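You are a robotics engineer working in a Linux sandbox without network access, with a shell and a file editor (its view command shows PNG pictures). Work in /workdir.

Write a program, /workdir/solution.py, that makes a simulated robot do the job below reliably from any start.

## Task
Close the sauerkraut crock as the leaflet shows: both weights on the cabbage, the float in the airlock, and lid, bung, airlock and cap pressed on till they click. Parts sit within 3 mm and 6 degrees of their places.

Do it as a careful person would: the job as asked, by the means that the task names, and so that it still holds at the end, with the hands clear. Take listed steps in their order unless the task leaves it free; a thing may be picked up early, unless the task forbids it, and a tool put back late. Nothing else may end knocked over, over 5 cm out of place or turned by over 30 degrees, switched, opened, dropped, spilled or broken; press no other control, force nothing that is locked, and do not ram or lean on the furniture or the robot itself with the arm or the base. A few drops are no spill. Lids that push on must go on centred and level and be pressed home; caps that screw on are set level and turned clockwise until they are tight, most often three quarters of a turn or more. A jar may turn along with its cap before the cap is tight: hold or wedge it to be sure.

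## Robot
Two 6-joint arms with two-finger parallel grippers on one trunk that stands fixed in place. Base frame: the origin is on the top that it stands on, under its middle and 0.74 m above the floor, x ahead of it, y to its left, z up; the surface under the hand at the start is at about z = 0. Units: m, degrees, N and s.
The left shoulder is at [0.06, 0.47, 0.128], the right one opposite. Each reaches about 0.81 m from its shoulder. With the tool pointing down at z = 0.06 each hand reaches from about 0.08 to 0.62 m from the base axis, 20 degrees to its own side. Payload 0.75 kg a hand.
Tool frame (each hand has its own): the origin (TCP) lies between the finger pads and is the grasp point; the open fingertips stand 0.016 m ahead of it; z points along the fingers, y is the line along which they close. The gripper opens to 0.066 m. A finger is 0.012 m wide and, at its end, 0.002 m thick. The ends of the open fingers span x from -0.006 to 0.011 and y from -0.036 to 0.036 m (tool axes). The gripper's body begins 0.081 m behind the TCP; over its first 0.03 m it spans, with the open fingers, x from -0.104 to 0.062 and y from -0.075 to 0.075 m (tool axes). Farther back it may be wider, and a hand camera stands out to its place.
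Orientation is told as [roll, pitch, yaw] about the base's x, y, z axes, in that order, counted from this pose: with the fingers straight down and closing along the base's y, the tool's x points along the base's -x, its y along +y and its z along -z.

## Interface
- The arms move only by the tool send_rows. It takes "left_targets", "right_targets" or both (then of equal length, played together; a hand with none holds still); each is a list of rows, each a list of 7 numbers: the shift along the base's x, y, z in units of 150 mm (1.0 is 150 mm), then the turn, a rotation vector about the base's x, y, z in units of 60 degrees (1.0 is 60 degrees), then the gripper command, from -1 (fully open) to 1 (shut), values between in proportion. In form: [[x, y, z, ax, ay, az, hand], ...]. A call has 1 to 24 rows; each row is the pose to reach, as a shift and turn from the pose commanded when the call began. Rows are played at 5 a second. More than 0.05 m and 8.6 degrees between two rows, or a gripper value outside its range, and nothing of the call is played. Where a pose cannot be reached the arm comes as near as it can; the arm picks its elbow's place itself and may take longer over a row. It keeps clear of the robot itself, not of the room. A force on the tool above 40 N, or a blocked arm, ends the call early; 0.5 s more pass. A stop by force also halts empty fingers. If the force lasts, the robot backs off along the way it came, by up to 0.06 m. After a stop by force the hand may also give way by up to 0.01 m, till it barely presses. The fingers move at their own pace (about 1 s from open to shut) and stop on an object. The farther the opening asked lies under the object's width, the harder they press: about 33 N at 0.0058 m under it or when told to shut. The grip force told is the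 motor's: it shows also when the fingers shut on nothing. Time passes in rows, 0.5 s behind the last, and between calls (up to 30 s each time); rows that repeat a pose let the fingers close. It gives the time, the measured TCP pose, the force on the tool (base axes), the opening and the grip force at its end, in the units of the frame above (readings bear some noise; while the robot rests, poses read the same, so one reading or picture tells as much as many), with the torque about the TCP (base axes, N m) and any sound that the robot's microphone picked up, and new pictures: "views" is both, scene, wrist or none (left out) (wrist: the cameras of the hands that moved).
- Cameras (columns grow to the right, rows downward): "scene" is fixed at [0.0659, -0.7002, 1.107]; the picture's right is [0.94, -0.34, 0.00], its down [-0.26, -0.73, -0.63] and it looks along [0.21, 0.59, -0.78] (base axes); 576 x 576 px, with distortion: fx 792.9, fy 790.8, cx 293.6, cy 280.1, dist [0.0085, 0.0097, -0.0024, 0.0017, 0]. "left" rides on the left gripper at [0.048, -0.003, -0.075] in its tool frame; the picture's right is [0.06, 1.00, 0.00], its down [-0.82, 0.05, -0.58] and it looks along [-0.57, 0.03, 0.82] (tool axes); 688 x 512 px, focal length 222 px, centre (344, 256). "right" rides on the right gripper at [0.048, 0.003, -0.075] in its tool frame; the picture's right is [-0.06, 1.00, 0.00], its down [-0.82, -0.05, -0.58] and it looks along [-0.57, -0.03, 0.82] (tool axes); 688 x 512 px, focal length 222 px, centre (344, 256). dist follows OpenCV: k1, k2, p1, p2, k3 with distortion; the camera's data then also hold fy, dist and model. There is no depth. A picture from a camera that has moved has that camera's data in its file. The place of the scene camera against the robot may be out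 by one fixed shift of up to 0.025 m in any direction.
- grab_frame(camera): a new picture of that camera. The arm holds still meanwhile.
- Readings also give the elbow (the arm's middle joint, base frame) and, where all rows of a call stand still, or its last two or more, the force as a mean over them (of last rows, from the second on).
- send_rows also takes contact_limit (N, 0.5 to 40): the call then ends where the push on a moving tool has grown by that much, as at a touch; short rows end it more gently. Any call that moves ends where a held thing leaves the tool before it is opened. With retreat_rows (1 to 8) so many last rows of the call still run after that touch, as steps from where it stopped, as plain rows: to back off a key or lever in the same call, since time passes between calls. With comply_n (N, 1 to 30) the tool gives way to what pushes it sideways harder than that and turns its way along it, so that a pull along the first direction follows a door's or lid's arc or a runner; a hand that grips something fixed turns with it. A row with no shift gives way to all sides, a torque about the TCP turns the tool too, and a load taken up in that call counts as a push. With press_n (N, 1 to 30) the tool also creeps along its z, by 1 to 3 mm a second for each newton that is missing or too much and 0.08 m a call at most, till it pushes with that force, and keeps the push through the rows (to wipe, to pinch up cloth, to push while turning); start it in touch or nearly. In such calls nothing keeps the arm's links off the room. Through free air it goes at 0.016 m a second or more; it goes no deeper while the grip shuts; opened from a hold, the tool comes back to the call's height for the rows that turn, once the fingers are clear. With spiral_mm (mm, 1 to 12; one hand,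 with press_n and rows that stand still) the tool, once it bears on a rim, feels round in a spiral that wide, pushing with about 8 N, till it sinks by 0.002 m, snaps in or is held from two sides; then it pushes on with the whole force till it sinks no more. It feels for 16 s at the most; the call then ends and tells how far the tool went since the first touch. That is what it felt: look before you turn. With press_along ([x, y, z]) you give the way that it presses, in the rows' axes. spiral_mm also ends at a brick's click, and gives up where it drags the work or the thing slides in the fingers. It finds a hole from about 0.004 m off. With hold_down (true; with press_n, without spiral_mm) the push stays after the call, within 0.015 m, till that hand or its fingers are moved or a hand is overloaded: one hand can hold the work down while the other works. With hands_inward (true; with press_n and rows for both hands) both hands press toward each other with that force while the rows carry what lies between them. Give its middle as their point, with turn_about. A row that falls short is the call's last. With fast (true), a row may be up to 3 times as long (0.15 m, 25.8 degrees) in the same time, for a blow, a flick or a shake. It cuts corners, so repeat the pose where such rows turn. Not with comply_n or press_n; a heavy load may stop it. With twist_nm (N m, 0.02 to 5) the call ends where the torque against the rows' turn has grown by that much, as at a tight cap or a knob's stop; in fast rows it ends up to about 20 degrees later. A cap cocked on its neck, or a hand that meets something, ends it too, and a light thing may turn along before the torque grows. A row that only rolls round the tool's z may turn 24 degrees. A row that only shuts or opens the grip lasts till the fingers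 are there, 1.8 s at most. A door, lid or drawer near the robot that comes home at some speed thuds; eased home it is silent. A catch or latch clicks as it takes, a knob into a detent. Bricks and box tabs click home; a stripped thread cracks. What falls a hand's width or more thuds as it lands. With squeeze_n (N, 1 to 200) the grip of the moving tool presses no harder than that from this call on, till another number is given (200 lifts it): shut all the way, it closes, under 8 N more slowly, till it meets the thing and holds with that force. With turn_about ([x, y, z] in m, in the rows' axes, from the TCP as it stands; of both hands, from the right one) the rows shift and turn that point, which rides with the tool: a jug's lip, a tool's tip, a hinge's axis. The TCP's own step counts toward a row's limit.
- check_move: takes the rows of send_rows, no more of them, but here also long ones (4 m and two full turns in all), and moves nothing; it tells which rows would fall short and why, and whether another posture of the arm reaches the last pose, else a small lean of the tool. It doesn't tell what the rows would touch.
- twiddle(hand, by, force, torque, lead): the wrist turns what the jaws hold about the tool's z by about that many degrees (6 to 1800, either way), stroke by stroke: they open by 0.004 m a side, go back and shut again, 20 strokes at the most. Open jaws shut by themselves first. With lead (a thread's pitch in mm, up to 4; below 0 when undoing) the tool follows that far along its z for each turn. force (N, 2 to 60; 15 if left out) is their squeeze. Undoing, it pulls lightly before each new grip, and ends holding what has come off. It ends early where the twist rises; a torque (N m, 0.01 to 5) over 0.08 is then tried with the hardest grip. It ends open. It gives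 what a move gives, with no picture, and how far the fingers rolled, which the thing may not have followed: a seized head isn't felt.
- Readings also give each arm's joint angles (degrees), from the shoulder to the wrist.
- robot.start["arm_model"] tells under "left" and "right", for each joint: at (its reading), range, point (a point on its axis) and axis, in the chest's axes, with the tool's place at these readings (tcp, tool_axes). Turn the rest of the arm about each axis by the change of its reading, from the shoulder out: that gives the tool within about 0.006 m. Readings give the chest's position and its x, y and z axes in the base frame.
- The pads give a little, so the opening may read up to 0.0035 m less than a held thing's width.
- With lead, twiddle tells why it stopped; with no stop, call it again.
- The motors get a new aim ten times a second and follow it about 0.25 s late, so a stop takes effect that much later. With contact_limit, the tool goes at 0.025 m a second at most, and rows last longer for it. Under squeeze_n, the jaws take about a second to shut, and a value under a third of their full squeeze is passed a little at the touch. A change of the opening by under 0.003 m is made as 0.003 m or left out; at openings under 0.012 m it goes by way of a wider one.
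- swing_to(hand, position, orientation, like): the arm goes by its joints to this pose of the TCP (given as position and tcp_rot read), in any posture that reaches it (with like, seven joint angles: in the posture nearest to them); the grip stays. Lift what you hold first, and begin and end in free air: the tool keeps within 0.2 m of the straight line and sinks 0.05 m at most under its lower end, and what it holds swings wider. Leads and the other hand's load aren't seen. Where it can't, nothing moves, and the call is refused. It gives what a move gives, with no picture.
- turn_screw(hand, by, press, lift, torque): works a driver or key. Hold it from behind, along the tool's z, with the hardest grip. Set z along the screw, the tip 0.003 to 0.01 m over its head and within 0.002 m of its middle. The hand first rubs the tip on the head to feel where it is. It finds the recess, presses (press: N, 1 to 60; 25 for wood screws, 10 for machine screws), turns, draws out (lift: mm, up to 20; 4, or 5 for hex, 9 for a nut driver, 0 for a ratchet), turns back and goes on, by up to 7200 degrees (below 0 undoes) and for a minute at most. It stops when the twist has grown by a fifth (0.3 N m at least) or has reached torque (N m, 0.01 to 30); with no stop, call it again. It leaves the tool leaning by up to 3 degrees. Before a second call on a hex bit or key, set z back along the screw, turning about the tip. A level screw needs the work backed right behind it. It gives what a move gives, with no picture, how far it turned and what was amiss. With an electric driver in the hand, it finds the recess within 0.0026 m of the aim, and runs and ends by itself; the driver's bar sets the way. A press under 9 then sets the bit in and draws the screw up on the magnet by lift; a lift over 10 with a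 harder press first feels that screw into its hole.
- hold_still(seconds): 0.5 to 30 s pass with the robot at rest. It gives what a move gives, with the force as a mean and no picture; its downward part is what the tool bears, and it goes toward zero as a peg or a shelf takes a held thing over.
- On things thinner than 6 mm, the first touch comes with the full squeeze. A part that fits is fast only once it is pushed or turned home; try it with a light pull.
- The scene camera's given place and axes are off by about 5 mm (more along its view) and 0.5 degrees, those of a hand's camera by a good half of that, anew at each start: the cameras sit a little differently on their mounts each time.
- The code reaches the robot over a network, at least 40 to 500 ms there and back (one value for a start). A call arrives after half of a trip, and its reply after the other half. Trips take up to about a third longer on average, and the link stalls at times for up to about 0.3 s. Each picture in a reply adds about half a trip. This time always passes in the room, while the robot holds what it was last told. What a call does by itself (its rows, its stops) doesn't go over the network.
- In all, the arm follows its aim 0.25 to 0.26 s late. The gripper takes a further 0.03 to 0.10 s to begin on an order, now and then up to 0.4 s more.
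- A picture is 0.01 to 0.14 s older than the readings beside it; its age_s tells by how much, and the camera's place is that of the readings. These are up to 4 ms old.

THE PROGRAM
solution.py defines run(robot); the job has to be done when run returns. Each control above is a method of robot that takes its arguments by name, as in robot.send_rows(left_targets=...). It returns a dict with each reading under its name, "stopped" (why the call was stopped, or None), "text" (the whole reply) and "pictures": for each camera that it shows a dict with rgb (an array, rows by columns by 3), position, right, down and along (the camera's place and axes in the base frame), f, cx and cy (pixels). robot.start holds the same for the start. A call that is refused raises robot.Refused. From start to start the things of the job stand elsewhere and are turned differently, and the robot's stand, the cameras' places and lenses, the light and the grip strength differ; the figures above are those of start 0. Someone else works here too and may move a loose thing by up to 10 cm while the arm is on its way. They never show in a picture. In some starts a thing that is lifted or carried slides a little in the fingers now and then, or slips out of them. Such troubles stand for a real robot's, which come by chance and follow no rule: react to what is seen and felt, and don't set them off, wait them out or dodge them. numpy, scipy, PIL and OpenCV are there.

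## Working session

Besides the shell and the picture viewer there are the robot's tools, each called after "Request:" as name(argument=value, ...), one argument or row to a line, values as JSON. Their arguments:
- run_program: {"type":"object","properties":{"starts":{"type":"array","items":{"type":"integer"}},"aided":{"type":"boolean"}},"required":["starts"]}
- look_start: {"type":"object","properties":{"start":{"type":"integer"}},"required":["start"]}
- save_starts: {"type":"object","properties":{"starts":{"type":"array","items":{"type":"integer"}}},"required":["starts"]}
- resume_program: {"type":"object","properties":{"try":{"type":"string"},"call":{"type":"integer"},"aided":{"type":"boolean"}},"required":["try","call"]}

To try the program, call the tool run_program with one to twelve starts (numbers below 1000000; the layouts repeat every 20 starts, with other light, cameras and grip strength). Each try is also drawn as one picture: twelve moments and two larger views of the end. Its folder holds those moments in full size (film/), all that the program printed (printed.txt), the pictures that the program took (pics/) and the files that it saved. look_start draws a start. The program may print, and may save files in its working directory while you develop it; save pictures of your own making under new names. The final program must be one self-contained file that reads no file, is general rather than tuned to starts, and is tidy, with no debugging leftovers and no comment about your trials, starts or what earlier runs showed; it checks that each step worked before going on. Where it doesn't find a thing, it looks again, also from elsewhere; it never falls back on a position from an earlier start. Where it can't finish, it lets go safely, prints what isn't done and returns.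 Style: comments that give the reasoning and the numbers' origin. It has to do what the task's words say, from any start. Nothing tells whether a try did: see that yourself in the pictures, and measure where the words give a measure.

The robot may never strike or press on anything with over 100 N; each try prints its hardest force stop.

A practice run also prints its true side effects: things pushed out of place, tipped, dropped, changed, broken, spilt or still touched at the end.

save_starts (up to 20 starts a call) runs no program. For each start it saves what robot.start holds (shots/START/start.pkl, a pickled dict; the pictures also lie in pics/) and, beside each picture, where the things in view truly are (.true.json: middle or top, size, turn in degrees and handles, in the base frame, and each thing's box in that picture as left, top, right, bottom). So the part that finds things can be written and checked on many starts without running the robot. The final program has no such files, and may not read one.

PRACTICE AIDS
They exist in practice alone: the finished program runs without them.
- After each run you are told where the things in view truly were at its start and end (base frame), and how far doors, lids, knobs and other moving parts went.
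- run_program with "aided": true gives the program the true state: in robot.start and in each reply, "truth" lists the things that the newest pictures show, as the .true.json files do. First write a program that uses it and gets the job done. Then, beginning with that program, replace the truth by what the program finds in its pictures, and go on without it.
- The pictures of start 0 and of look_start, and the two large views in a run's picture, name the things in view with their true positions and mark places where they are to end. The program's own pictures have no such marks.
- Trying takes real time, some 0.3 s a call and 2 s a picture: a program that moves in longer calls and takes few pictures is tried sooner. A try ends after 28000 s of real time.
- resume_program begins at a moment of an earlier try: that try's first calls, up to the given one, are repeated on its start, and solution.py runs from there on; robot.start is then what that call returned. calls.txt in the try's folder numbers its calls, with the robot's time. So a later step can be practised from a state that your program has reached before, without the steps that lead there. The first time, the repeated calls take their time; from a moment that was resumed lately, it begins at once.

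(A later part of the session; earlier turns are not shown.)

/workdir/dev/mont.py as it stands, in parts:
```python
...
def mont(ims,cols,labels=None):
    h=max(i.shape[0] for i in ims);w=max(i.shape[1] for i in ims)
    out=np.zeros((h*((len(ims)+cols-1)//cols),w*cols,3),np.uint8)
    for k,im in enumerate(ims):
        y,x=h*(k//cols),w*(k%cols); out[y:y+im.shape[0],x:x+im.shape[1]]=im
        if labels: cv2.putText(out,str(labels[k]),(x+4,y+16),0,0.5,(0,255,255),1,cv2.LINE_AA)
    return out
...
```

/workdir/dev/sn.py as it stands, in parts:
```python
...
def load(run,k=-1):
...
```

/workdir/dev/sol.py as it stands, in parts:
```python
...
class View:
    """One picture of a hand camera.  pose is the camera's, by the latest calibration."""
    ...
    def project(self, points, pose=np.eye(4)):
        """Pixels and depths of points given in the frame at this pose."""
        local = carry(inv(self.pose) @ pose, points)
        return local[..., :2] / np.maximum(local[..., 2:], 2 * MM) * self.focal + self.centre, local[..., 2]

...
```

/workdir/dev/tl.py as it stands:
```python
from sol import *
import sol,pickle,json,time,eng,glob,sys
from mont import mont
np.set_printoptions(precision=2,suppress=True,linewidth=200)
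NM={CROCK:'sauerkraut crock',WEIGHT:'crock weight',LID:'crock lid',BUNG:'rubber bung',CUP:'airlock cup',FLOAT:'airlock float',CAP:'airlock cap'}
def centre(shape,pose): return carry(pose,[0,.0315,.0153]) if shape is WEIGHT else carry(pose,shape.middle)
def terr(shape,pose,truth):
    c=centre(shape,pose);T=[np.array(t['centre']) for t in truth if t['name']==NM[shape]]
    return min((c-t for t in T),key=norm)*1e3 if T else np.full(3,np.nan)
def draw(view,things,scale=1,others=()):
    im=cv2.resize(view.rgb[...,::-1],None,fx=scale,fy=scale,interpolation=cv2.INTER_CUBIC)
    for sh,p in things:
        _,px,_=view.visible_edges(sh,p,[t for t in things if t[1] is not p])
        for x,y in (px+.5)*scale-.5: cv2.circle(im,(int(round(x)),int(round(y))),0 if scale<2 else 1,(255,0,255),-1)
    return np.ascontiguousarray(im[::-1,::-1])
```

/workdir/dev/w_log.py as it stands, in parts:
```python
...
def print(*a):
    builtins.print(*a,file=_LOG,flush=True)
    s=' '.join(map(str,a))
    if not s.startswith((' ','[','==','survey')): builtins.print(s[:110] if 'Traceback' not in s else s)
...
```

Request:
run_program(
  starts=[333,334,336,339,300,304,305,307],
  aided=true,
)

```text
start 333: the program ran to its end; ended at 707 s after 392 calls; force stops 0; side effects: none; picture: runs/027_start333/film.png
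truly, at the start (base frame, m): sauerkraut crock middle [0.22, -0.06, 0.068], turned -90.0 degrees; crock weight middle [0.081, 0.132, 0.016], turned -70.0 degrees; crock weight middle [0.258, 0.114, 0.016], turned -30.0 degrees; airlock float middle [0.065, 0.306, 0.018], turned -50.0 degrees; crock lid middle [0.298, -0.463, 0.018], turned -44.0 degrees; rubber bung middle [0.211, 0.254, 0.013], turned 100.0 degrees; airlock cup middle [0.096, -0.118, 0.019], turned 83.0 degrees; airlock cap middle [0.372, -0.035, 0.008], turned -136.0 degrees; mason jar middle [0.55, -0.39, 0.063], turned -99.0 degrees; leaflet middle [0.531, 0.193, 0.133], turned -88.0 degrees; mason jar middle [0.562, -0.5, 0.063], turned -88.0 degrees
truly, at the end (base frame, m): sauerkraut crock middle [0.22, -0.06, 0.068], turned -90.0 degrees; airlock float middle [0.221, -0.059, 0.207], turned 178.0 degrees; crock lid middle [0.22, -0.06, 0.145], turned 26.0 degrees; rubber bung middle [0.22, -0.06, 0.162], turned -68.0 degrees; airlock cup middle [0.22, -0.06, 0.192], turned -104.0 degrees; airlock cap middle [0.22, -0.06, 0.226], turned 119.0 degrees; mason jar middle [0.55, -0.39, 0.063], turned -99.0 degrees; mason jar middle [0.562, -0.5, 0.063], turned -88.0 degrees; canning jar middle [0.55, -0.62, 0.083], turned -77.0 degrees; leaflet middle [0.531, 0.193, 0.133], turned -88.0 degrees
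DROP lid at [ 386. -196.  204.] tilt 0
Setback: the right arm was stopped: the held thing left the tool
DROP airlock at [  99. -110.   91.] tilt 91
Setback: the right arm was stopped: the held thing left the tool
DROP cap at [304. -69. 293.] tilt 0
Setback: the right arm was stopped: the held thing left the tool
The crock is closed.
END MB 236 cpu 47 t 707.4 calls 393

start 334: the program ran to its end; ended at 1498 s after 632 calls; force stops 0; side effects: none; picture: runs/027_start334/film.png
truly, at the start (base frame, m): sauerkraut crock middle [0.182, -0.097, 0.068], turned -19.0 degrees; crock weight middle [0.366, -0.053, 0.016], turned 20.0 degrees; crock weight middle [0.396, 0.081, 0.016], turned -100.0 degrees; airlock float middle [0.092, 0.229, 0.018], turned 139.0 degrees; crock lid middle [0.293, -0.337, 0.018], turned 53.0 degrees; rubber bung middle [0.243, 0.126, 0.013], turned 48.0 degrees; airlock cup middle [0.517, -0.256, 0.019], turned -90.0 degrees; airlock cap middle [0.513, -0.126, 0.008], turned -64.0 degrees; mason jar middle [0.6, -0.39, 0.063], turned -99.0 degrees; leaflet middle [0.57, 0.139, 0.133], turned -89.0 degrees; mason jar middle [0.612, -0.5, 0.063], turned -88.0 degrees
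truly, at the end (base frame, m): sauerkraut crock middle [0.182, -0.097, 0.068], turned -19.0 degrees; airlock float middle [-0.143, 0.107, 0.018], turned 82.0 degrees; crock lid middle [0.182, -0.097, 0.145], turned 94.0 degrees; rubber bung middle [0.182, -0.097, 0.162], turned 113.0 degrees; airlock cup middle [0.182, -0.097, 0.192], turned -104.0 degrees; airlock cap middle [0.513, -0.126, 0.008], turned -64.0 degrees; mason jar middle [0.6, -0.39, 0.063], turned -99.0 degrees; mason jar middle [0.612, -0.5, 0.063], turned -88.0 degrees; canning jar middle [0.6, -0.62, 0.083], turned -77.0 degrees; leaflet middle [0.57, 0.139, 0.133], turned -89.0 degrees
DROP weight at [295. -50. 194.] tilt 1
Setback: the right arm was stopped: the held thing left the tool
Setback: the weight doesn't go all the way in
DROP lid at [  27. -185.  199.] tilt 0
Setback: the right arm was stopped: the held thing left the tool
DROP bung at [220. -28. 210.] tilt 20
Setback: the left arm was stopped: the held thing left the tool
DROP float at [120.   5. 277.] tilt 23
Setback: the left arm was stopped: the held thing left the tool
Setback: the float is nowhere to be seen
Setback: the float is nowhere to be seen
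Setback: the float is nowhere to be seen
Setback: the float is nowhere to be seen
Setback: the float is nowhere to be seen
Setback: the float is nowhere to be seen
Not done: float, cap.
END MB 279 cpu 84 t 1497.0 calls 633

start 336: the program ran to its end; ended at 1132 s after 587 calls; force stops 0; side effects: none; picture: runs/027_start336/film.png
truly, at the start (base frame, m): sauerkraut crock middle [0.308, -0.076, 0.068], turned 48.0 degrees; crock weight middle [0.326, 0.115, 0.016], turned 81.0 degrees; crock weight middle [0.284, 0.344, 0.016], turned 135.0 degrees; airlock float middle [0.219, 0.12, 0.018], turned 76.0 degrees; crock lid middle [0.182, -0.307, 0.018], turned -76.0 degrees; rubber bung middle [0.489, 0.121, 0.013], turned -71.0 degrees; airlock cup middle [0.586, -0.195, 0.019], turned -137.0 degrees; airlock cap middle [0.421, -0.282, 0.008], turned -17.0 degrees
truly, at the end (base frame, m): sauerkraut crock middle [0.308, -0.076, 0.068], turned 48.0 degrees; crock lid middle [0.308, -0.076, 0.145], turned -75.0 degrees; rubber bung middle [0.308, -0.076, 0.162], turned -71.0 degrees; airlock cup middle [0.308, -0.076, 0.192], turned -174.0 degrees; airlock cap middle [0.308, -0.076, 0.226], turned -65.0 degrees
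Setback: the weight isn't where it was
DROP weight at [327. 162. 156.] tilt 1
Setback: the left arm was stopped: the held thing left the tool
Setback: the right arm was stopped: stopped in row 10 (right hand): the held thing left the tool; the commande
Setback: the airlock lies the other way round
aside airlock
DROP airlock at [ 385. -323.  222.] tilt 56
Setback: the right arm was stopped: the held thing left the tool
Setback: the float isn't where it was
DROP cap at [ 401. -210.  279.] tilt 0
Setback: the right arm was stopped: the held thing left the tool
Setback: the cap is upside down
aside cap
aside cap
The crock is closed.
END MB 254 cpu 91 t 1131.6 calls 588

start 339: the program ran to its end; ended at 1201 s after 474 calls; force stops 0; side effects: none; picture: runs/027_start339/film.png
truly, at the start (base frame, m): sauerkraut crock middle [0.359, -0.086, 0.068], turned 178.0 degrees; crock weight middle [0.307, 0.186, 0.016], turned 15.0 degrees; crock weight middle [0.318, 0.377, 0.016], turned 97.0 degrees; airlock float middle [0.475, 0.044, 0.018], turned 157.0 degrees; crock lid middle [0.332, -0.366, 0.018], turned 175.0 degrees; rubber bung middle [0.512, 0.288, 0.013], turned 81.0 degrees; airlock cup middle [0.613, -0.219, 0.019], turned 136.0 degrees; airlock cap middle [0.546, -0.35, 0.008], turned -137.0 degrees; leaflet middle [0.684, 0.18, 0.133], turned -91.0 degrees; mason jar middle [0.7, -0.39, 0.063], turned -99.0 degrees
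truly, at the end (base frame, m): sauerkraut crock middle [0.359, -0.086, 0.068], turned 178.0 degrees; crock weight middle [0.391, -0.081, 0.114], turned -81.0 degrees; airlock float middle [0.475, 0.044, 0.018], turned 157.0 degrees; crock lid middle [0.359, -0.086, 0.145], turned -153.0 degrees; rubber bung middle [0.51, 0.594, 0.013], turned -102.0 degrees; airlock cup middle [0.613, -0.219, 0.019], turned 136.0 degrees; airlock cap middle [0.546, -0.35, 0.008], turned -137.0 degrees
DROP weight at [334. 375.  95.] tilt 2
Setback: the left arm was stopped: the held thing left the tool
DROP lid at [ 339. -365.  140.] tilt 2
Setback: the right arm was stopped: the held thing left the tool
DROP bung at [457.  65. 204.] tilt 16
Setback: the left arm was stopped: the held thing left the tool
Setback: the bung is nowhere to be seen
Setback: the bung is nowhere to be seen
Setback: the bung is nowhere to be seen
Setback: the bung is nowhere to be seen
Setback: the bung is nowhere to be seen
Setback: the bung is nowhere to be seen
Not done: bung, airlock, float, cap.
END MB 243 cpu 87 t 1200.0 calls 475

start 300: the program ran to its end; ended at 1022 s after 540 calls; force stops 0; side effects: none; picture: runs/027_start300/film.png
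truly, at the start (base frame, m): sauerkraut crock middle [0.341, 0.085, 0.068], turned 61.0 degrees; crock weight middle [0.341, 0.34, 0.016], turned 21.0 degrees; crock weight middle [0.481, 0.449, 0.016], turned -11.0 degrees; airlock float middle [0.205, 0.469, 0.018], turned -35.0 degrees; crock lid middle [0.29, -0.219, 0.018], turned 116.0 degrees; rubber bung middle [0.361, 0.486, 0.013], turned -116.0 degrees; airlock cup middle [0.5, 0.171, 0.019], turned 73.0 degrees; airlock cap middle [0.568, -0.052, 0.008], turned -35.0 degrees; leaflet middle [0.69, 0.278, 0.133], turned -84.0 degrees
truly, at the end (base frame, m): sauerkraut crock middle [0.34, 0.084, 0.068], turned 61.0 degrees; airlock float middle [0.34, 0.084, 0.207], turned 137.0 degrees; crock lid middle [0.34, 0.084, 0.145], turned -96.0 degrees; rubber bung middle [0.34, 0.084, 0.162], turned -126.0 degrees; airlock cup middle [0.34, 0.084, 0.192], turned -9.0 degrees; airlock cap middle [0.34, 0.084, 0.226], turned 15.0 degrees; canning jar middle [0.7, -0.47, 0.083], turned -77.0 degrees
Setback: the left arm was stopped: stopped in row 9 (left hand): the held thing left the tool; the commanded p
DROP lid at [ 290. -217.   95.] tilt 1
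Setback: the right arm was stopped: the held thing left the tool
DROP airlock at [302.   3. 358.] tilt 22
Setback: the left arm was stopped: the held thing left the tool
aside airlock
Setback: the float isn't where it was
DROP float at [337.  84. 289.] tilt 0
Setback: the left arm was stopped: the held thing left the tool
Setback: the left arm was stopped: stopped in row 9 (left hand): the held thing left the tool; the commanded p
The crock is closed.
END MB 283 cpu 69 t 1021.5 calls 541

start 304: the program ran to its end; ended at 949 s after 542 calls; force stops 0; side effects: none; picture: runs/027_start304/film.png
truly, at the start (base frame, m): sauerkraut crock middle [0.33, 0.027, 0.068], turned 93.0 degrees; crock weight middle [0.255, 0.352, 0.016], turned -55.0 degrees; crock weight middle [0.343, 0.228, 0.016], turned -10.0 degrees; airlock float middle [0.476, 0.177, 0.018], turned 129.0 degrees; crock lid middle [0.236, -0.205, 0.018], turned -124.0 degrees; rubber bung middle [0.174, -0.002, 0.013], turned 107.0 degrees; airlock cup middle [0.434, -0.35, 0.019], turned -71.0 degrees; airlock cap middle [0.481, 0.024, 0.008], turned 81.0 degrees; mason jar middle [0.65, -0.34, 0.063], turned -99.0 degrees
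truly, at the end (base frame, m): sauerkraut crock middle [0.33, 0.027, 0.068], turned 93.0 degrees; crock lid middle [0.33, 0.027, 0.145], turned -125.0 degrees; rubber bung middle [0.33, 0.027, 0.162], turned 98.0 degrees; airlock cup middle [0.33, 0.027, 0.192], turned -95.0 degrees; airlock cap middle [0.33, 0.027, 0.226], turned -100.0 degrees; canning jar middle [0.65, -0.57, 0.083], turned -77.0 degrees; leaflet middle [0.635, 0.276, 0.133], turned -91.0 degrees; mason jar middle [0.662, -0.45, 0.063], turned -88.0 degrees; mason jar middle [0.65, -0.34, 0.063], turned -99.0 degrees
DROP airlock at [ 448. -346.  211.] tilt 91
Setback: the right arm was stopped: the held thing left the tool
DROP cap at [328.  28. 278.] tilt 1
Setback: the left arm was stopped: the held thing left the tool
Setback: the cap is upside down
aside cap
aside cap
The crock is closed.
END MB 218 cpu 67 t 949.0 calls 543

start 305: the program ran to its end; ended at 1340 s after 670 calls; force stops 0; side effects: none; picture: runs/027_start305/film.png
truly, at the start (base frame, m): sauerkraut crock middle [0.214, -0.028, 0.068], turned 102.0 degrees; crock weight middle [0.163, 0.198, 0.016], turned -136.0 degrees; crock weight middle [0.303, 0.23, 0.016], turned 121.0 degrees; airlock float middle [0.412, 0.247, 0.018], turned 37.0 degrees; crock lid middle [0.1, -0.273, 0.018], turned -104.0 degrees; rubber bung middle [0.266, 0.367, 0.013], turned -29.0 degrees; airlock cup middle [0.353, 0.095, 0.019], turned 88.0 degrees; airlock cap middle [0.365, -0.251, 0.008], turned 169.0 degrees; leaflet middle [0.585, 0.292, 0.133], turned -84.0 degrees; mason jar middle [0.6, -0.29, 0.063], turned -99.0 degrees; mason jar middle [0.612, -0.4, 0.063], turned -88.0 degrees
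truly, at the end (base frame, m): sauerkraut crock middle [0.214, -0.028, 0.068], turned 102.0 degrees; airlock float middle [0.214, -0.028, 0.207], turned -9.0 degrees; crock lid middle [0.214, -0.028, 0.145], turned -4.0 degrees; rubber bung middle [0.214, -0.028, 0.162], turned 55.0 degrees; airlock cup middle [0.214, -0.028, 0.192], turned 92.0 degrees; airlock cap middle [0.214, -0.028, 0.226], turned 39.0 degrees; canning jar middle [0.6, -0.52, 0.083], turned -77.0 degrees; leaflet middle [0.585, 0.292, 0.133], turned -84.0 degrees; mason jar middle [0.612, -0.4, 0.063], turned -88.0 degrees; mason jar middle [0.6, -0.29, 0.063], turned -99.0 degrees
Setback: the weight doesn't go all the way in
DROP bung at [215. -31. 216.] tilt 0
Setback: the left arm was stopped: the held thing left the tool
Setback: the bung isn't where it was
Setback: the bung isn't where it was
aside bung
DROP float at [278.  15. 286.] tilt 1
Setback: the left arm was stopped: the held thing left the tool
Setback: the float isn't where it was
Setback: the float is upside down
aside float
aside float
The crock is closed.
END MB 332 cpu 118 t 1340.0 calls 671

start 307: the program ran to its end; ended at 1056 s after 408 calls; force stops 0; side effects: none; picture: runs/027_start307/film.png
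truly, at the start (base frame, m): sauerkraut crock middle [0.25, -0.009, 0.068], turned 88.0 degrees; crock weight middle [0.091, 0.176, 0.016], turned 110.0 degrees; crock weight middle [0.247, 0.158, 0.016], turned -89.0 degrees; airlock float middle [0.313, 0.348, 0.018], turned 78.0 degrees; crock lid middle [0.127, -0.258, 0.018], turned 152.0 degrees; rubber bung middle [0.404, 0.103, 0.013], turned -37.0 degrees; airlock cup middle [0.49, -0.147, 0.019], turned 9.0 degrees; airlock cap middle [0.3, -0.357, 0.008], turned 121.0 degrees; leaflet middle [0.565, 0.197, 0.133], turned -86.0 degrees; mason jar middle [0.6, -0.39, 0.063], turned -99.0 degrees
truly, at the end (base frame, m): sauerkraut crock middle [0.25, -0.009, 0.068], turned 88.0 degrees; crock weight middle [0.277, 0.008, 0.114], turned -58.0 degrees; airlock float middle [0.313, 0.348, 0.018], turned 78.0 degrees; crock lid middle [0.25, -0.009, 0.145], turned 144.0 degrees; rubber bung middle [0.312, 0.237, 0.016], turned -129.0 degrees; airlock cup middle [0.49, -0.147, 0.019], turned 9.0 degrees; airlock cap middle [0.3, -0.357, 0.008], turned 121.0 degrees; mason jar middle [0.6, -0.39, 0.063], turned -99.0 degrees; mason jar middle [0.612, -0.5, 0.063], turned -88.0 degrees; canning jar middle [0.6, -0.62, 0.083], turned -77.0 degrees; leaflet middle [0.565, 0.197, 0.133], turned -86.0 degrees
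DROP bung at [358.  53. 229.] tilt 0
Setback: the left arm was stopped: the held thing left the tool
aside bung
Setback: the bung isn't where it was
Setback: the bung isn't where it was
Setback: the bung isn't where it was
Setback: the bung isn't where it was
Setback: the bung isn't where it was
Setback: the bung isn't where it was
Not done: bung, airlock, float, cap.
END MB 368 cpu 155 t 1056.3 calls 409
```

```bash
cd /workdir/dev; grep -n -B12 -A14 "doesn't go all" ../runs/027_start305/detail.txt | cut -c1-260;  grep -n -B12 -A14 "doesn't go all" ../runs/027_start334/detail.txt | cut -c1-260; grep -c "leant" ../runs/027*/detail.txt
```

```text
11-   right dq [1.04, 0.16, 0.45, -3.6, -0.62, -2.37] sd [0.16, 0.07, 0.11, 0.03, 0.08, 0.4] mount [-0.1  1.1 -0.6]mm [-0.1  0.2 -0.1]deg base [-0.9 -0.   1.5] 1.0
12-== take weight left  0.9 lean 10 at [309. 231.   8.] to [215. -31.  98.]
13-[35] t108 look l gap 27.1 | weight err[ 1.  -2.  -0.6] tilt 0.3/0 sup 0.94
14-[37] t110 look l gap 27.1 | weight err[ 1.  -2.  -0.6] tilt 0.3/0 sup 0.98
15-   lower 0.7 from [ 0.  -0.4 30.4] via [-0.6  0.4 21.4] [-0.3 -0.1 12.4] [ 0.4 -0.3  4. ] [-0.2  0.3  0.7] ang [ 0.2 -0.  -0. ] F[0.5 0.8 2.2]
16-[45] t120 look l gap 13.5 | held weight err[ 1.  -2.5 -0.2] tilt 0.5/0 sup 0.96 slid [-0.1  0.2 -0.1]mm [-0.  -0.1 -0.1]deg
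17-== insert weight at 98.3 q [-76.  27.  70.   1.  72.   6.] lean 10
18-[47] t125 look l gap 13.5 | crock err[ 0.8 -2.7 -0.2] tilt 0.1/0 sup 0.96 | held weight err[-0.3 -3.2 -1.3] tilt 0.2/0 sup 0.91 slid [-0.   0.  -0.1]mm [-0. -0. -0.]deg
19-   lower -0.8 from [-1.   0.9 34.1] via [-0.2  0.6 26.4] [-0.2  0.6 19.4] [-0.2  0.4 10.5] [-0.3  0.2  3.2] [-0.2  0.2  1.8] [-0.3 -0.9  1.9] [ 0.8  0.2 -0.8] ang [ 0.3 -0.5  0.1] F[ 2.5 -8.3 -0.7]
20-[55] t134 look l gap 13.5 | crock err[ 0.9 -2.7 -0.3] tilt 0.1/0 sup 0.92 | held weight err[ 0.6 -2.9 -1. ] tilt 0.6/0 sup 0.94 slid [0. 0. 0.]mm [-0.  0. -0.]deg
21-   lower -0.5 from [ 1.   0.2 17.8] via [ 0.6  0.1 12.1] [-0.8 -0.2  2. ] [-0.9 -0.1  2.1] [-0.9 -0.5  0.9] [ 0.7  0.4 -0.5] ang [ 0.1 -0.7 -0.3] F[ 3.6 -8.2 -0.3]
22-   lower 6.1 from [ 2.6  0.7 24.4] via [ 1.3  0.1 17.9] [-0.7  0.9  8.6] [-0.3 -0.5  6.1] [ 0.1 -1.5  6.1] [ 0.2 -1.7  6.1] ang [-0.5 -0.3 -0.2] F[ 1.  -2.2 12.8]
23:Setback: the weight doesn't go all the way in
24-[68] t151 look l gap 13.5 | held weight err[ 0.2 -3.5 -1.6] tilt 1.4/0 sup 0.98 slid [ 0.5 -0.1 -6.7]mm [-0.9 -1.   0.2]deg
25-== insert weight at 98.3 q [-75.  26.  71.   0.  72.   7.] lean 11
26-[70] t153 look l gap 13.5 | crock err[ 0.9 -2.7 -0.3] tilt 0.1/0 sup 0.97 | held weight err[-0.2 -3.5  0.1] tilt 0.2/1 sup 0.88 slid [ 0.2  0.1 -1.9]mm [-0.  -0.1  0.2]deg
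27-   lower 0.5 from [-1.   0.9 30.6] via [-0.8  1.8 25.5] [-0.7  0.6 18.6] [1.  0.2 8. ] [0.6 0.7 4.7] [-0.1 -0.4  1.3] [-0.2 -0.6  0.5] ang [-0.1  0.3 -0.1] F[ 2.3 -9.1  0.2]
28-[77] t161 look l gap 13.5 | crock err[ 1.  -2.8 -0.3] tilt 0.2/0 sup 0.92 | held weight err[-0.1 -3.4 -1.4] tilt 0.3/1 sup 0.94 slid [-0.  -0.1 -0.7]mm [-0. -0. -0.]deg
29-   lower 0.6 from [ 0.1 -0.5 18.9] via [-0.1 -0.  11.3] [-0.2  0.6  3.9] [-0.1  0.3  2. ] [-0.1  0.3  0.6] ang [-0.   0.3 -0. ] F[ 3.  -9.8 -0.5]
30-   lower -0.6 from [ 1.8  0.6 25.5] via [-0.8 -0.6 22.5] [-0.3 -0.7 13.6] [-0.6  0.7  8.4] [-0.6  0.   3. ] [-0.8 -0.4  1.3] [ 0.6 -0.1 -0.6] ang [ 0.3 -0.5  0.4] F[ 0.9 -3.7  5.3]
31-[91] t181 look l gap 66.0 | weight err[ 0.6 -2.6 -1. ] tilt 0.1/0 sup 0.89
32-   sits weight True [ 0.8 -0.1 -0.7]mm [  0.1  -0.1 100.4]deg
33-== take weight left  2.6 lean 10 at [160. 200.   7.] to [215. -31.  98.]
34-[95] t191 look l gap 27.1 | weight err[ 1.2 -1.6 -0.8] tilt 0.3/0 sup 1.0
35-[97] t193 look l gap 27.1 | weight err[ 1.3 -1.5 -0.8] tilt 0.3/0 sup 0.98
36-   lower 0.1 from [ 0.3 -0.2 29.4] via [ 0.3 -0.2 20.8] [-0.1  0.8 11.7] [-0.8  0.1  3.8] [-0.9 -1.1  1.6] [-1.1  0.1  0.8] [-0.1  0.1  0.1] ang [ 0.1 -0.1 -0.1] F[-0.5 -0.1  4.1]
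37-[107] t205 look l gap 13.5 | held weight err[ 0.5 -1.6  0.1] tilt 0.3/0 sup 1.00 slid [-0.   0.  -0.1]mm [-0.  0.  0.]deg
33-   sits weight True [-0.6  1.3  0.3]mm [ -0.2  -0.1 -70.1]deg
34-== take weight left  2.1 lean 20 at [387.  85.   8.] to [179. -95.  98.]
35-[99] t234 look l gap 26.9 | weight err[-3.3  3.4 -0.5] tilt 0.1/0 sup 0.98
36-[101] t237 look l gap 26.9 | weight err[-3.3  3.5 -0.5] tilt 0.2/0 sup 0.95
37-   lower 0.9 from [-0.5  0.1 30.3] via [-0.  -0.3 21.3] [-0.8  0.1 11.3] [-0.  -0.7  4.4] [-0.9  0.3  0.9] ang [ 0.4 -0.1  0. ] F[ 0.7 -0.3  1.2]
38-[109] t248 look l gap 13.4 | held weight err[-3.6  1.6 -0.2] tilt 0.5/1 sup 0.81 slid [-0.  -0.  -0.1]mm [ 0.   0.1 -0. ]deg
39-== insert weight at 97.9 q [-81.  34.  60.   2.  66. -14.] lean 19
40-[113] t261 look l gap 13.4 | crock err[-3.1  1.7 -0.6] tilt 0.2/0 sup 1.0 | held weight err[-4.8  3.2 -1.7] tilt 0.3/1 sup 0.76 slid [ 0.1 -0.   0. ]mm [ 0.   0.1 -0. ]deg
41-   lower -1.0 from [-0.6  0.3 33. ] via [-0.9  0.4 31.6] [-1.1  0.5 17.3] [-0.9 -0.2  8.5] [ 1.  -0.3  4.9] [ 0.9 -0.1  1.1] [-0.4  0.2 -1. ] ang [ 0.2 -0.2 -0. ] F[  2.9 -15.4   1.2]
42-[120] t270 look l gap 13.4 | crock err[-3.1  1.8 -0.6] tilt 0.2/0 sup 0.94 | held weight err[-4.   3.  -1.8] tilt 0.2/1 sup 0.86 slid [-0.1 -0.1 -0.1]mm [0.  0.1 0. ]deg
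43-   lower -3.9 from [ 0.1  0.2 18. ] via [-0.9 -0.3 15. ] [-0.5  0.2  9.6] [-0.6 -0.2  2.8] [-0.3  0.1 -3.9] ang [ 0.2 -0.1  0.1] F[  3.3 -15.2   0. ]
44-   lower 14.4 from [ 1.5  0.8 21.1] via [ 2.   0.  16.4] [ 1.9 -1.1 15.8] [ 2.  -1.  14.4] ang [-1.1 -0.7  0.1] F[  2.7 -11.3   4.9]
45:Setback: the weight doesn't go all the way in
46-[130] t284 look l gap 13.4 | held weight err[-4.   3.3 -1.2] tilt 1.7/1 sup 0.76 slid [-0.1 -0.1 -0. ]mm [0.  0.2 0.1]deg
47-== insert weight at 97.9 q [-81.  35.  59.   2.  67. -14.] lean 19
48-[132] t286 look l gap 13.4 | crock err[-3.1  2.  -0.6] tilt 0.2/0 sup 0.96 | held weight err[-3.6  3.7 -1.5] tilt 0.2/1 sup 0.71 slid [ 0.1 -0.  -0. ]mm [ 0.   0.1 -0. ]deg
49-   lower -0.4 from [-2.4 -1.4 32.3] via [-1.9  0.3 24.5] [-0.8 -0.7 16.3] [0.4 0.7 7.6] [0.8 0.3 2.7] [ 0.2 -0.2 -0.4] ang [0.5 0.5 0. ] F[  2.5 -16.5   1.2]
50-[138] t293 look l gap 13.4 | crock err[-3.1  2.  -0.6] tilt 0.3/0 sup 0.95 | held weight err[-3.6  4.  -1.9] tilt 0.6/2 sup 0.86 slid [ 0.  -0.1 -0. ]mm [ 0.   0.1 -0. ]deg
51-   lower 0.4 from [ 0.4  0.2 18.8] via [-0.2 -0.2 15.4] [-0.1 -0.1  6.2] [-0.3  0.7  0.4] ang [ 0.7  0.7 -0.1] F[  1.9 -16.8  -0.3]
52-   lower 0.7 from [ 1.4  1.4 25.4] via [ 1.4  1.1 21.8] [ 1.1  0.1 14.9] [-0.9 -0.2  8.2] [ 0.4 -0.3  4.8] [-0.2  0.3  0.7] ang [ 0.4 -0.1  0. ] F[  3.  -14.2  -0.7]
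53-[150] t311 look l gap 66.0 | weight err[-4.8  4.1 -0.8] tilt 0.3/0 sup 0.86
54-   sits weight True [-1.   0.8  0.1]mm [ -0.3   0.  110.2]deg
55-== take lid right  0.3 lean 0 at [ 291. -335.   18.] to [179. -95. 127.]
56-[155] t325 look r gap 66.0 | lid err[-2.   1.7  0.4] tilt 0.3/0 sup 0.98
57-[157] t327 look r gap 66.0 | lid err[-2.1  1.7  0.5] tilt 0.3/0 sup 0.99
58-   lower 0.9 from [-1.1 -0.5 28.9] via [ 0.2  0.3 20.5] [ 0.1  0.1 12.2] [-0.   0.3  3.8] [0.  0.7 0.9] ang [-0.1  0.1 -0.2] F[-0.1  0.4  2.1]
59-[165] t338 look r gap 45.1 | held lid err[-2.1  1.6  0.6] tilt 0.7/0 sup 0.97 slid [-0.  0.  0.]mm [ 0. -0.  0.]deg
../runs/027_start300/detail.txt:0
../runs/027_start304/detail.txt:0
../runs/027_start305/detail.txt:0
../runs/027_start307/detail.txt:0
../runs/027_start333/detail.txt:0
../runs/027_start334/detail.txt:0
../runs/027_start336/detail.txt:0
../runs/027_start339/detail.txt:0
```

```bash
cd /workdir/dev; grep -A70 "DROP bung" ../runs/027_start307/detail.txt | cut -c1-250
```

```text
DROP bung at [358.  53. 229.] tilt 0
Setback: the left arm was stopped: the held thing left the tool
   found [172..175] bung level [373.  57.  13.] err[ 4.3 -0.8 -0.1] tilt 180.0/180
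== take bung left  11.0 lean 38 at [373.  57.  13.] to [313. 241.  18.]
[179] t375 look l gap 60.0 | bung err[ 4.2 -0.7 -0.1] tilt 179.9/180 sup 0.9
[181] t377 look l gap 60.0 | bung err[ 4.1 -0.6  0.1] tilt 179.9/180 sup 0.88
   lower -0.5 from [ 0.7  0.4 29.1] via [ 0.3 -0.  20.4] [-0.  -0.1 12. ] [ 0.3 -0.1  2.5] [-0.1 -0.3  1.1] [ 0.1 -0.2 -0.5] ang [ 0.3 -0.2 -0.2] F[0.1 0.2 2.7]
[190] t392 look l gap 33.2 | held bung err[ 3.6 -0.3 -1.4] tilt 179.4/179 sup 0.79 slid [-0.  -0.1  0.3]mm [-0. -0.  0.]deg
== aside bung
[194] t405 look l gap 33.2 | held bung err[ 5.7 -2.2  0.1] tilt 89.7/90 sup 0.76 slid [ 0.1 -0.1  0.5]mm [-0.1 -0.1 -0. ]deg
   lower 0.3 from [-1.3  1.8 28.2] via [ 0.4  1.  23.5] [-0.3  0.2 14.4] [-1.2  0.8  5.1] [-1.2 -0.6  2.1] [ 0.4 -0.3  0.3] ang [ 0.1  0.3 -0. ] F[-1.8  2.2  5.1]
[203] t421 look l gap 66.0 | bung err[ 8.4 -7.3  1.9] tilt 90.0/68 sup None
Setback: the bung isn't where it was
   found [207..247] bung level [315. 238.  18.] err[3.5 0.6 1.9] tilt 90.0/68
== take bung left  4.2 lean 45 at [315. 238.  18.] to [252.  -9. 149.]
[250] t567 look l gap 60.0 | bung err[3.4 0.6 1.9] tilt 90.0/68 sup None
Setback: the bung isn't where it was
   found [254..293] bung level [316. 239.  18.] err[4.  1.6 1.8] tilt 89.9/68
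== take bung left  5.9 lean 37 at [316. 239.  18.] to [252.  -9. 149.]
[296] t710 look l gap 60.0 | bung err[4.  1.6 1.8] tilt 89.9/68 sup None
Setback: the bung isn't where it was
   found [300..339] bung level [315. 238.  18.] err[3.2 0.9 1.9] tilt 90.0/68
== take bung left  7.8 lean 45 at [315. 238.  18.] to [252.  -9. 149.]
[342] t852 look l gap 60.0 | bung err[3.2 0.9 1.9] tilt 90.0/68 sup None
Setback: the bung isn't where it was
   found [346..370] bung level [316. 237.  18.] err[4.  0.2 1.5] tilt 90.1/68
== take bung left  8.6 lean 15 at [316. 237.  18.] to [252.  -9. 149.]
[373] t944 look l gap 60.0 | bung err[4.  0.2 1.5] tilt 90.1/68 sup None
Setback: the bung isn't where it was
   found [377..401] bung level [317. 235.  18.] err[ 4.9 -2.   1.6] tilt 90.0/68
== take bung left  5.5 lean 15 at [317. 235.  18.] to [238. 444.  18.]
[404] t1047 look l gap 60.0 | bung err[ 4.9 -2.   1.6] tilt 90.0/68 sup None
Setback: the bung isn't where it was
Not done: bung, airlock, float, cap.
END MB 368 cpu 155 t 1056.3 calls 409
```

```bash
cd /workdir/dev; grep -A12 "DROP bung" ../runs/027_start339/detail.txt | cut -c1-250; cat > u2.py <<'E'
from sn import *
import os
run=sys.argv[1];name=sys.argv[2];lo,hi=int(sys.argv[3]),int(sys.argv[4])
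L=pickle.load(open(glob.glob(f'/workdir/runs/{run}*')[0]+'/log.pkl','rb'));ims=[];ids=[]
for i in range(lo,hi):
    n,kw,d=L[i]
    for c,p in d['pictures'].items():
        T=[t for t in d.get('truth',[]) if t['name']==name]
        if not T: continue
        p=dict(p);p['rgb']=cv2.imdecode(p['rgb'],1)[...,::-1].copy();v=View(c,p,.066);px,dep=v.project(np.array(T[0]['centre']));print(i,c,T[0]['centre'],T[0]['tilt'],px,dep)
        x,y=px.astype(int);im=np.pad(p['rgb'][...,::-1],((80,80),(80,80),(0,0)))[max(y,0):y+160,max(x,0):x+160][::-1,::-1]
        if im.shape[:2]==(160,160): ims.append(cv2.resize(im,None,fx=2.5,fy=2.5,interpolation=cv2.INTER_CUBIC));ids.append(i)
cv2.imwrite('/workdir/tmp/m.png',mont(ims,4,ids))
E
grep -n "DROP bung" -B3 ../runs/027_start339/detail.txt | cut -c1-80; python3 u2.py 027_start339 "rubber bung" 200 262
```

```text
DROP bung at [457.  65. 204.] tilt 16
Setback: the left arm was stopped: the held thing left the tool
   glide miss [-12.3   8.7  -7.6]mm [-0.2 -0.1 -0.3]deg F[ 2.7 -1.8 -2.3]
Setback: the bung is nowhere to be seen
Setback: the bung is nowhere to be seen
Setback: the bung is nowhere to be seen
Setback: the bung is nowhere to be seen
Setback: the bung is nowhere to be seen
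Setback: the bung is nowhere to be seen
Not done: bung, airlock, float, cap.
END MB 243 cpu 87 t 1200.0 calls 475
82-[227] t472 look l gap 34.2 | held bung err[-1.4 -0.2  1.1] tilt 0.4/0 sup 0.7
83-== insert bung at 151.2 q [-64.  32.  60.   6.  50.  -3.] lean 37
84-  [228] send_rows: None ['heard: thud']
85:DROP bung at [457.  65. 204.] tilt 16
213 right [0.512, 0.288, 0.013] 0 [413.6  309.37] 0.4932156256952799
217 left [0.512, 0.288, 0.013] 0 [357.02 134.13] 0.11310053687670829
219 left [0.512, 0.288, 0.013] 0 [353.79 165.46] 0.10537809038174073
225 left [0.512, 0.288, 0.013] 0 [352.18 221.34] 0.09153997916122014
227 left [0.513, 0.289, 0.062] 0 [349.9  222.36] 0.09156693736182764
236 left [0.51, 0.594, 0.013] 155 [638.61 251.24] 0.34357611835460183
238 left [0.51, 0.594, 0.013] 155 [  7706.73 -56686.75] -0.015039916146684817
241 right [0.51, 0.594, 0.013] 155 [299.47 288.85] 0.8608728787455887
243 right [0.51, 0.594, 0.013] 155 [568.46 160.91] 0.57846602872518
246 left [0.51, 0.594, 0.013] 155 [587.47 183.51] 0.38292864859239656
249 left [0.51, 0.594, 0.013] 155 [  97.35 -915.37] 0.09103995185227542
252 left [0.51, 0.594, 0.013] 155 [428.57 385.77] 0.5734742950254795
254 left [0.51, 0.594, 0.013] 155 [223.62 261.57] 0.48702893004249226
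257 left [0.51, 0.594, 0.013] 155 [ 2146.   -4111.61] 0.020008832101022278
259 left [0.51, 0.594, 0.013] 155 [503.61 106.  ] 0.3004420475482351
261 right [0.51, 0.594, 0.013] 155 [657.39 285.72] 0.5372270199068133
```

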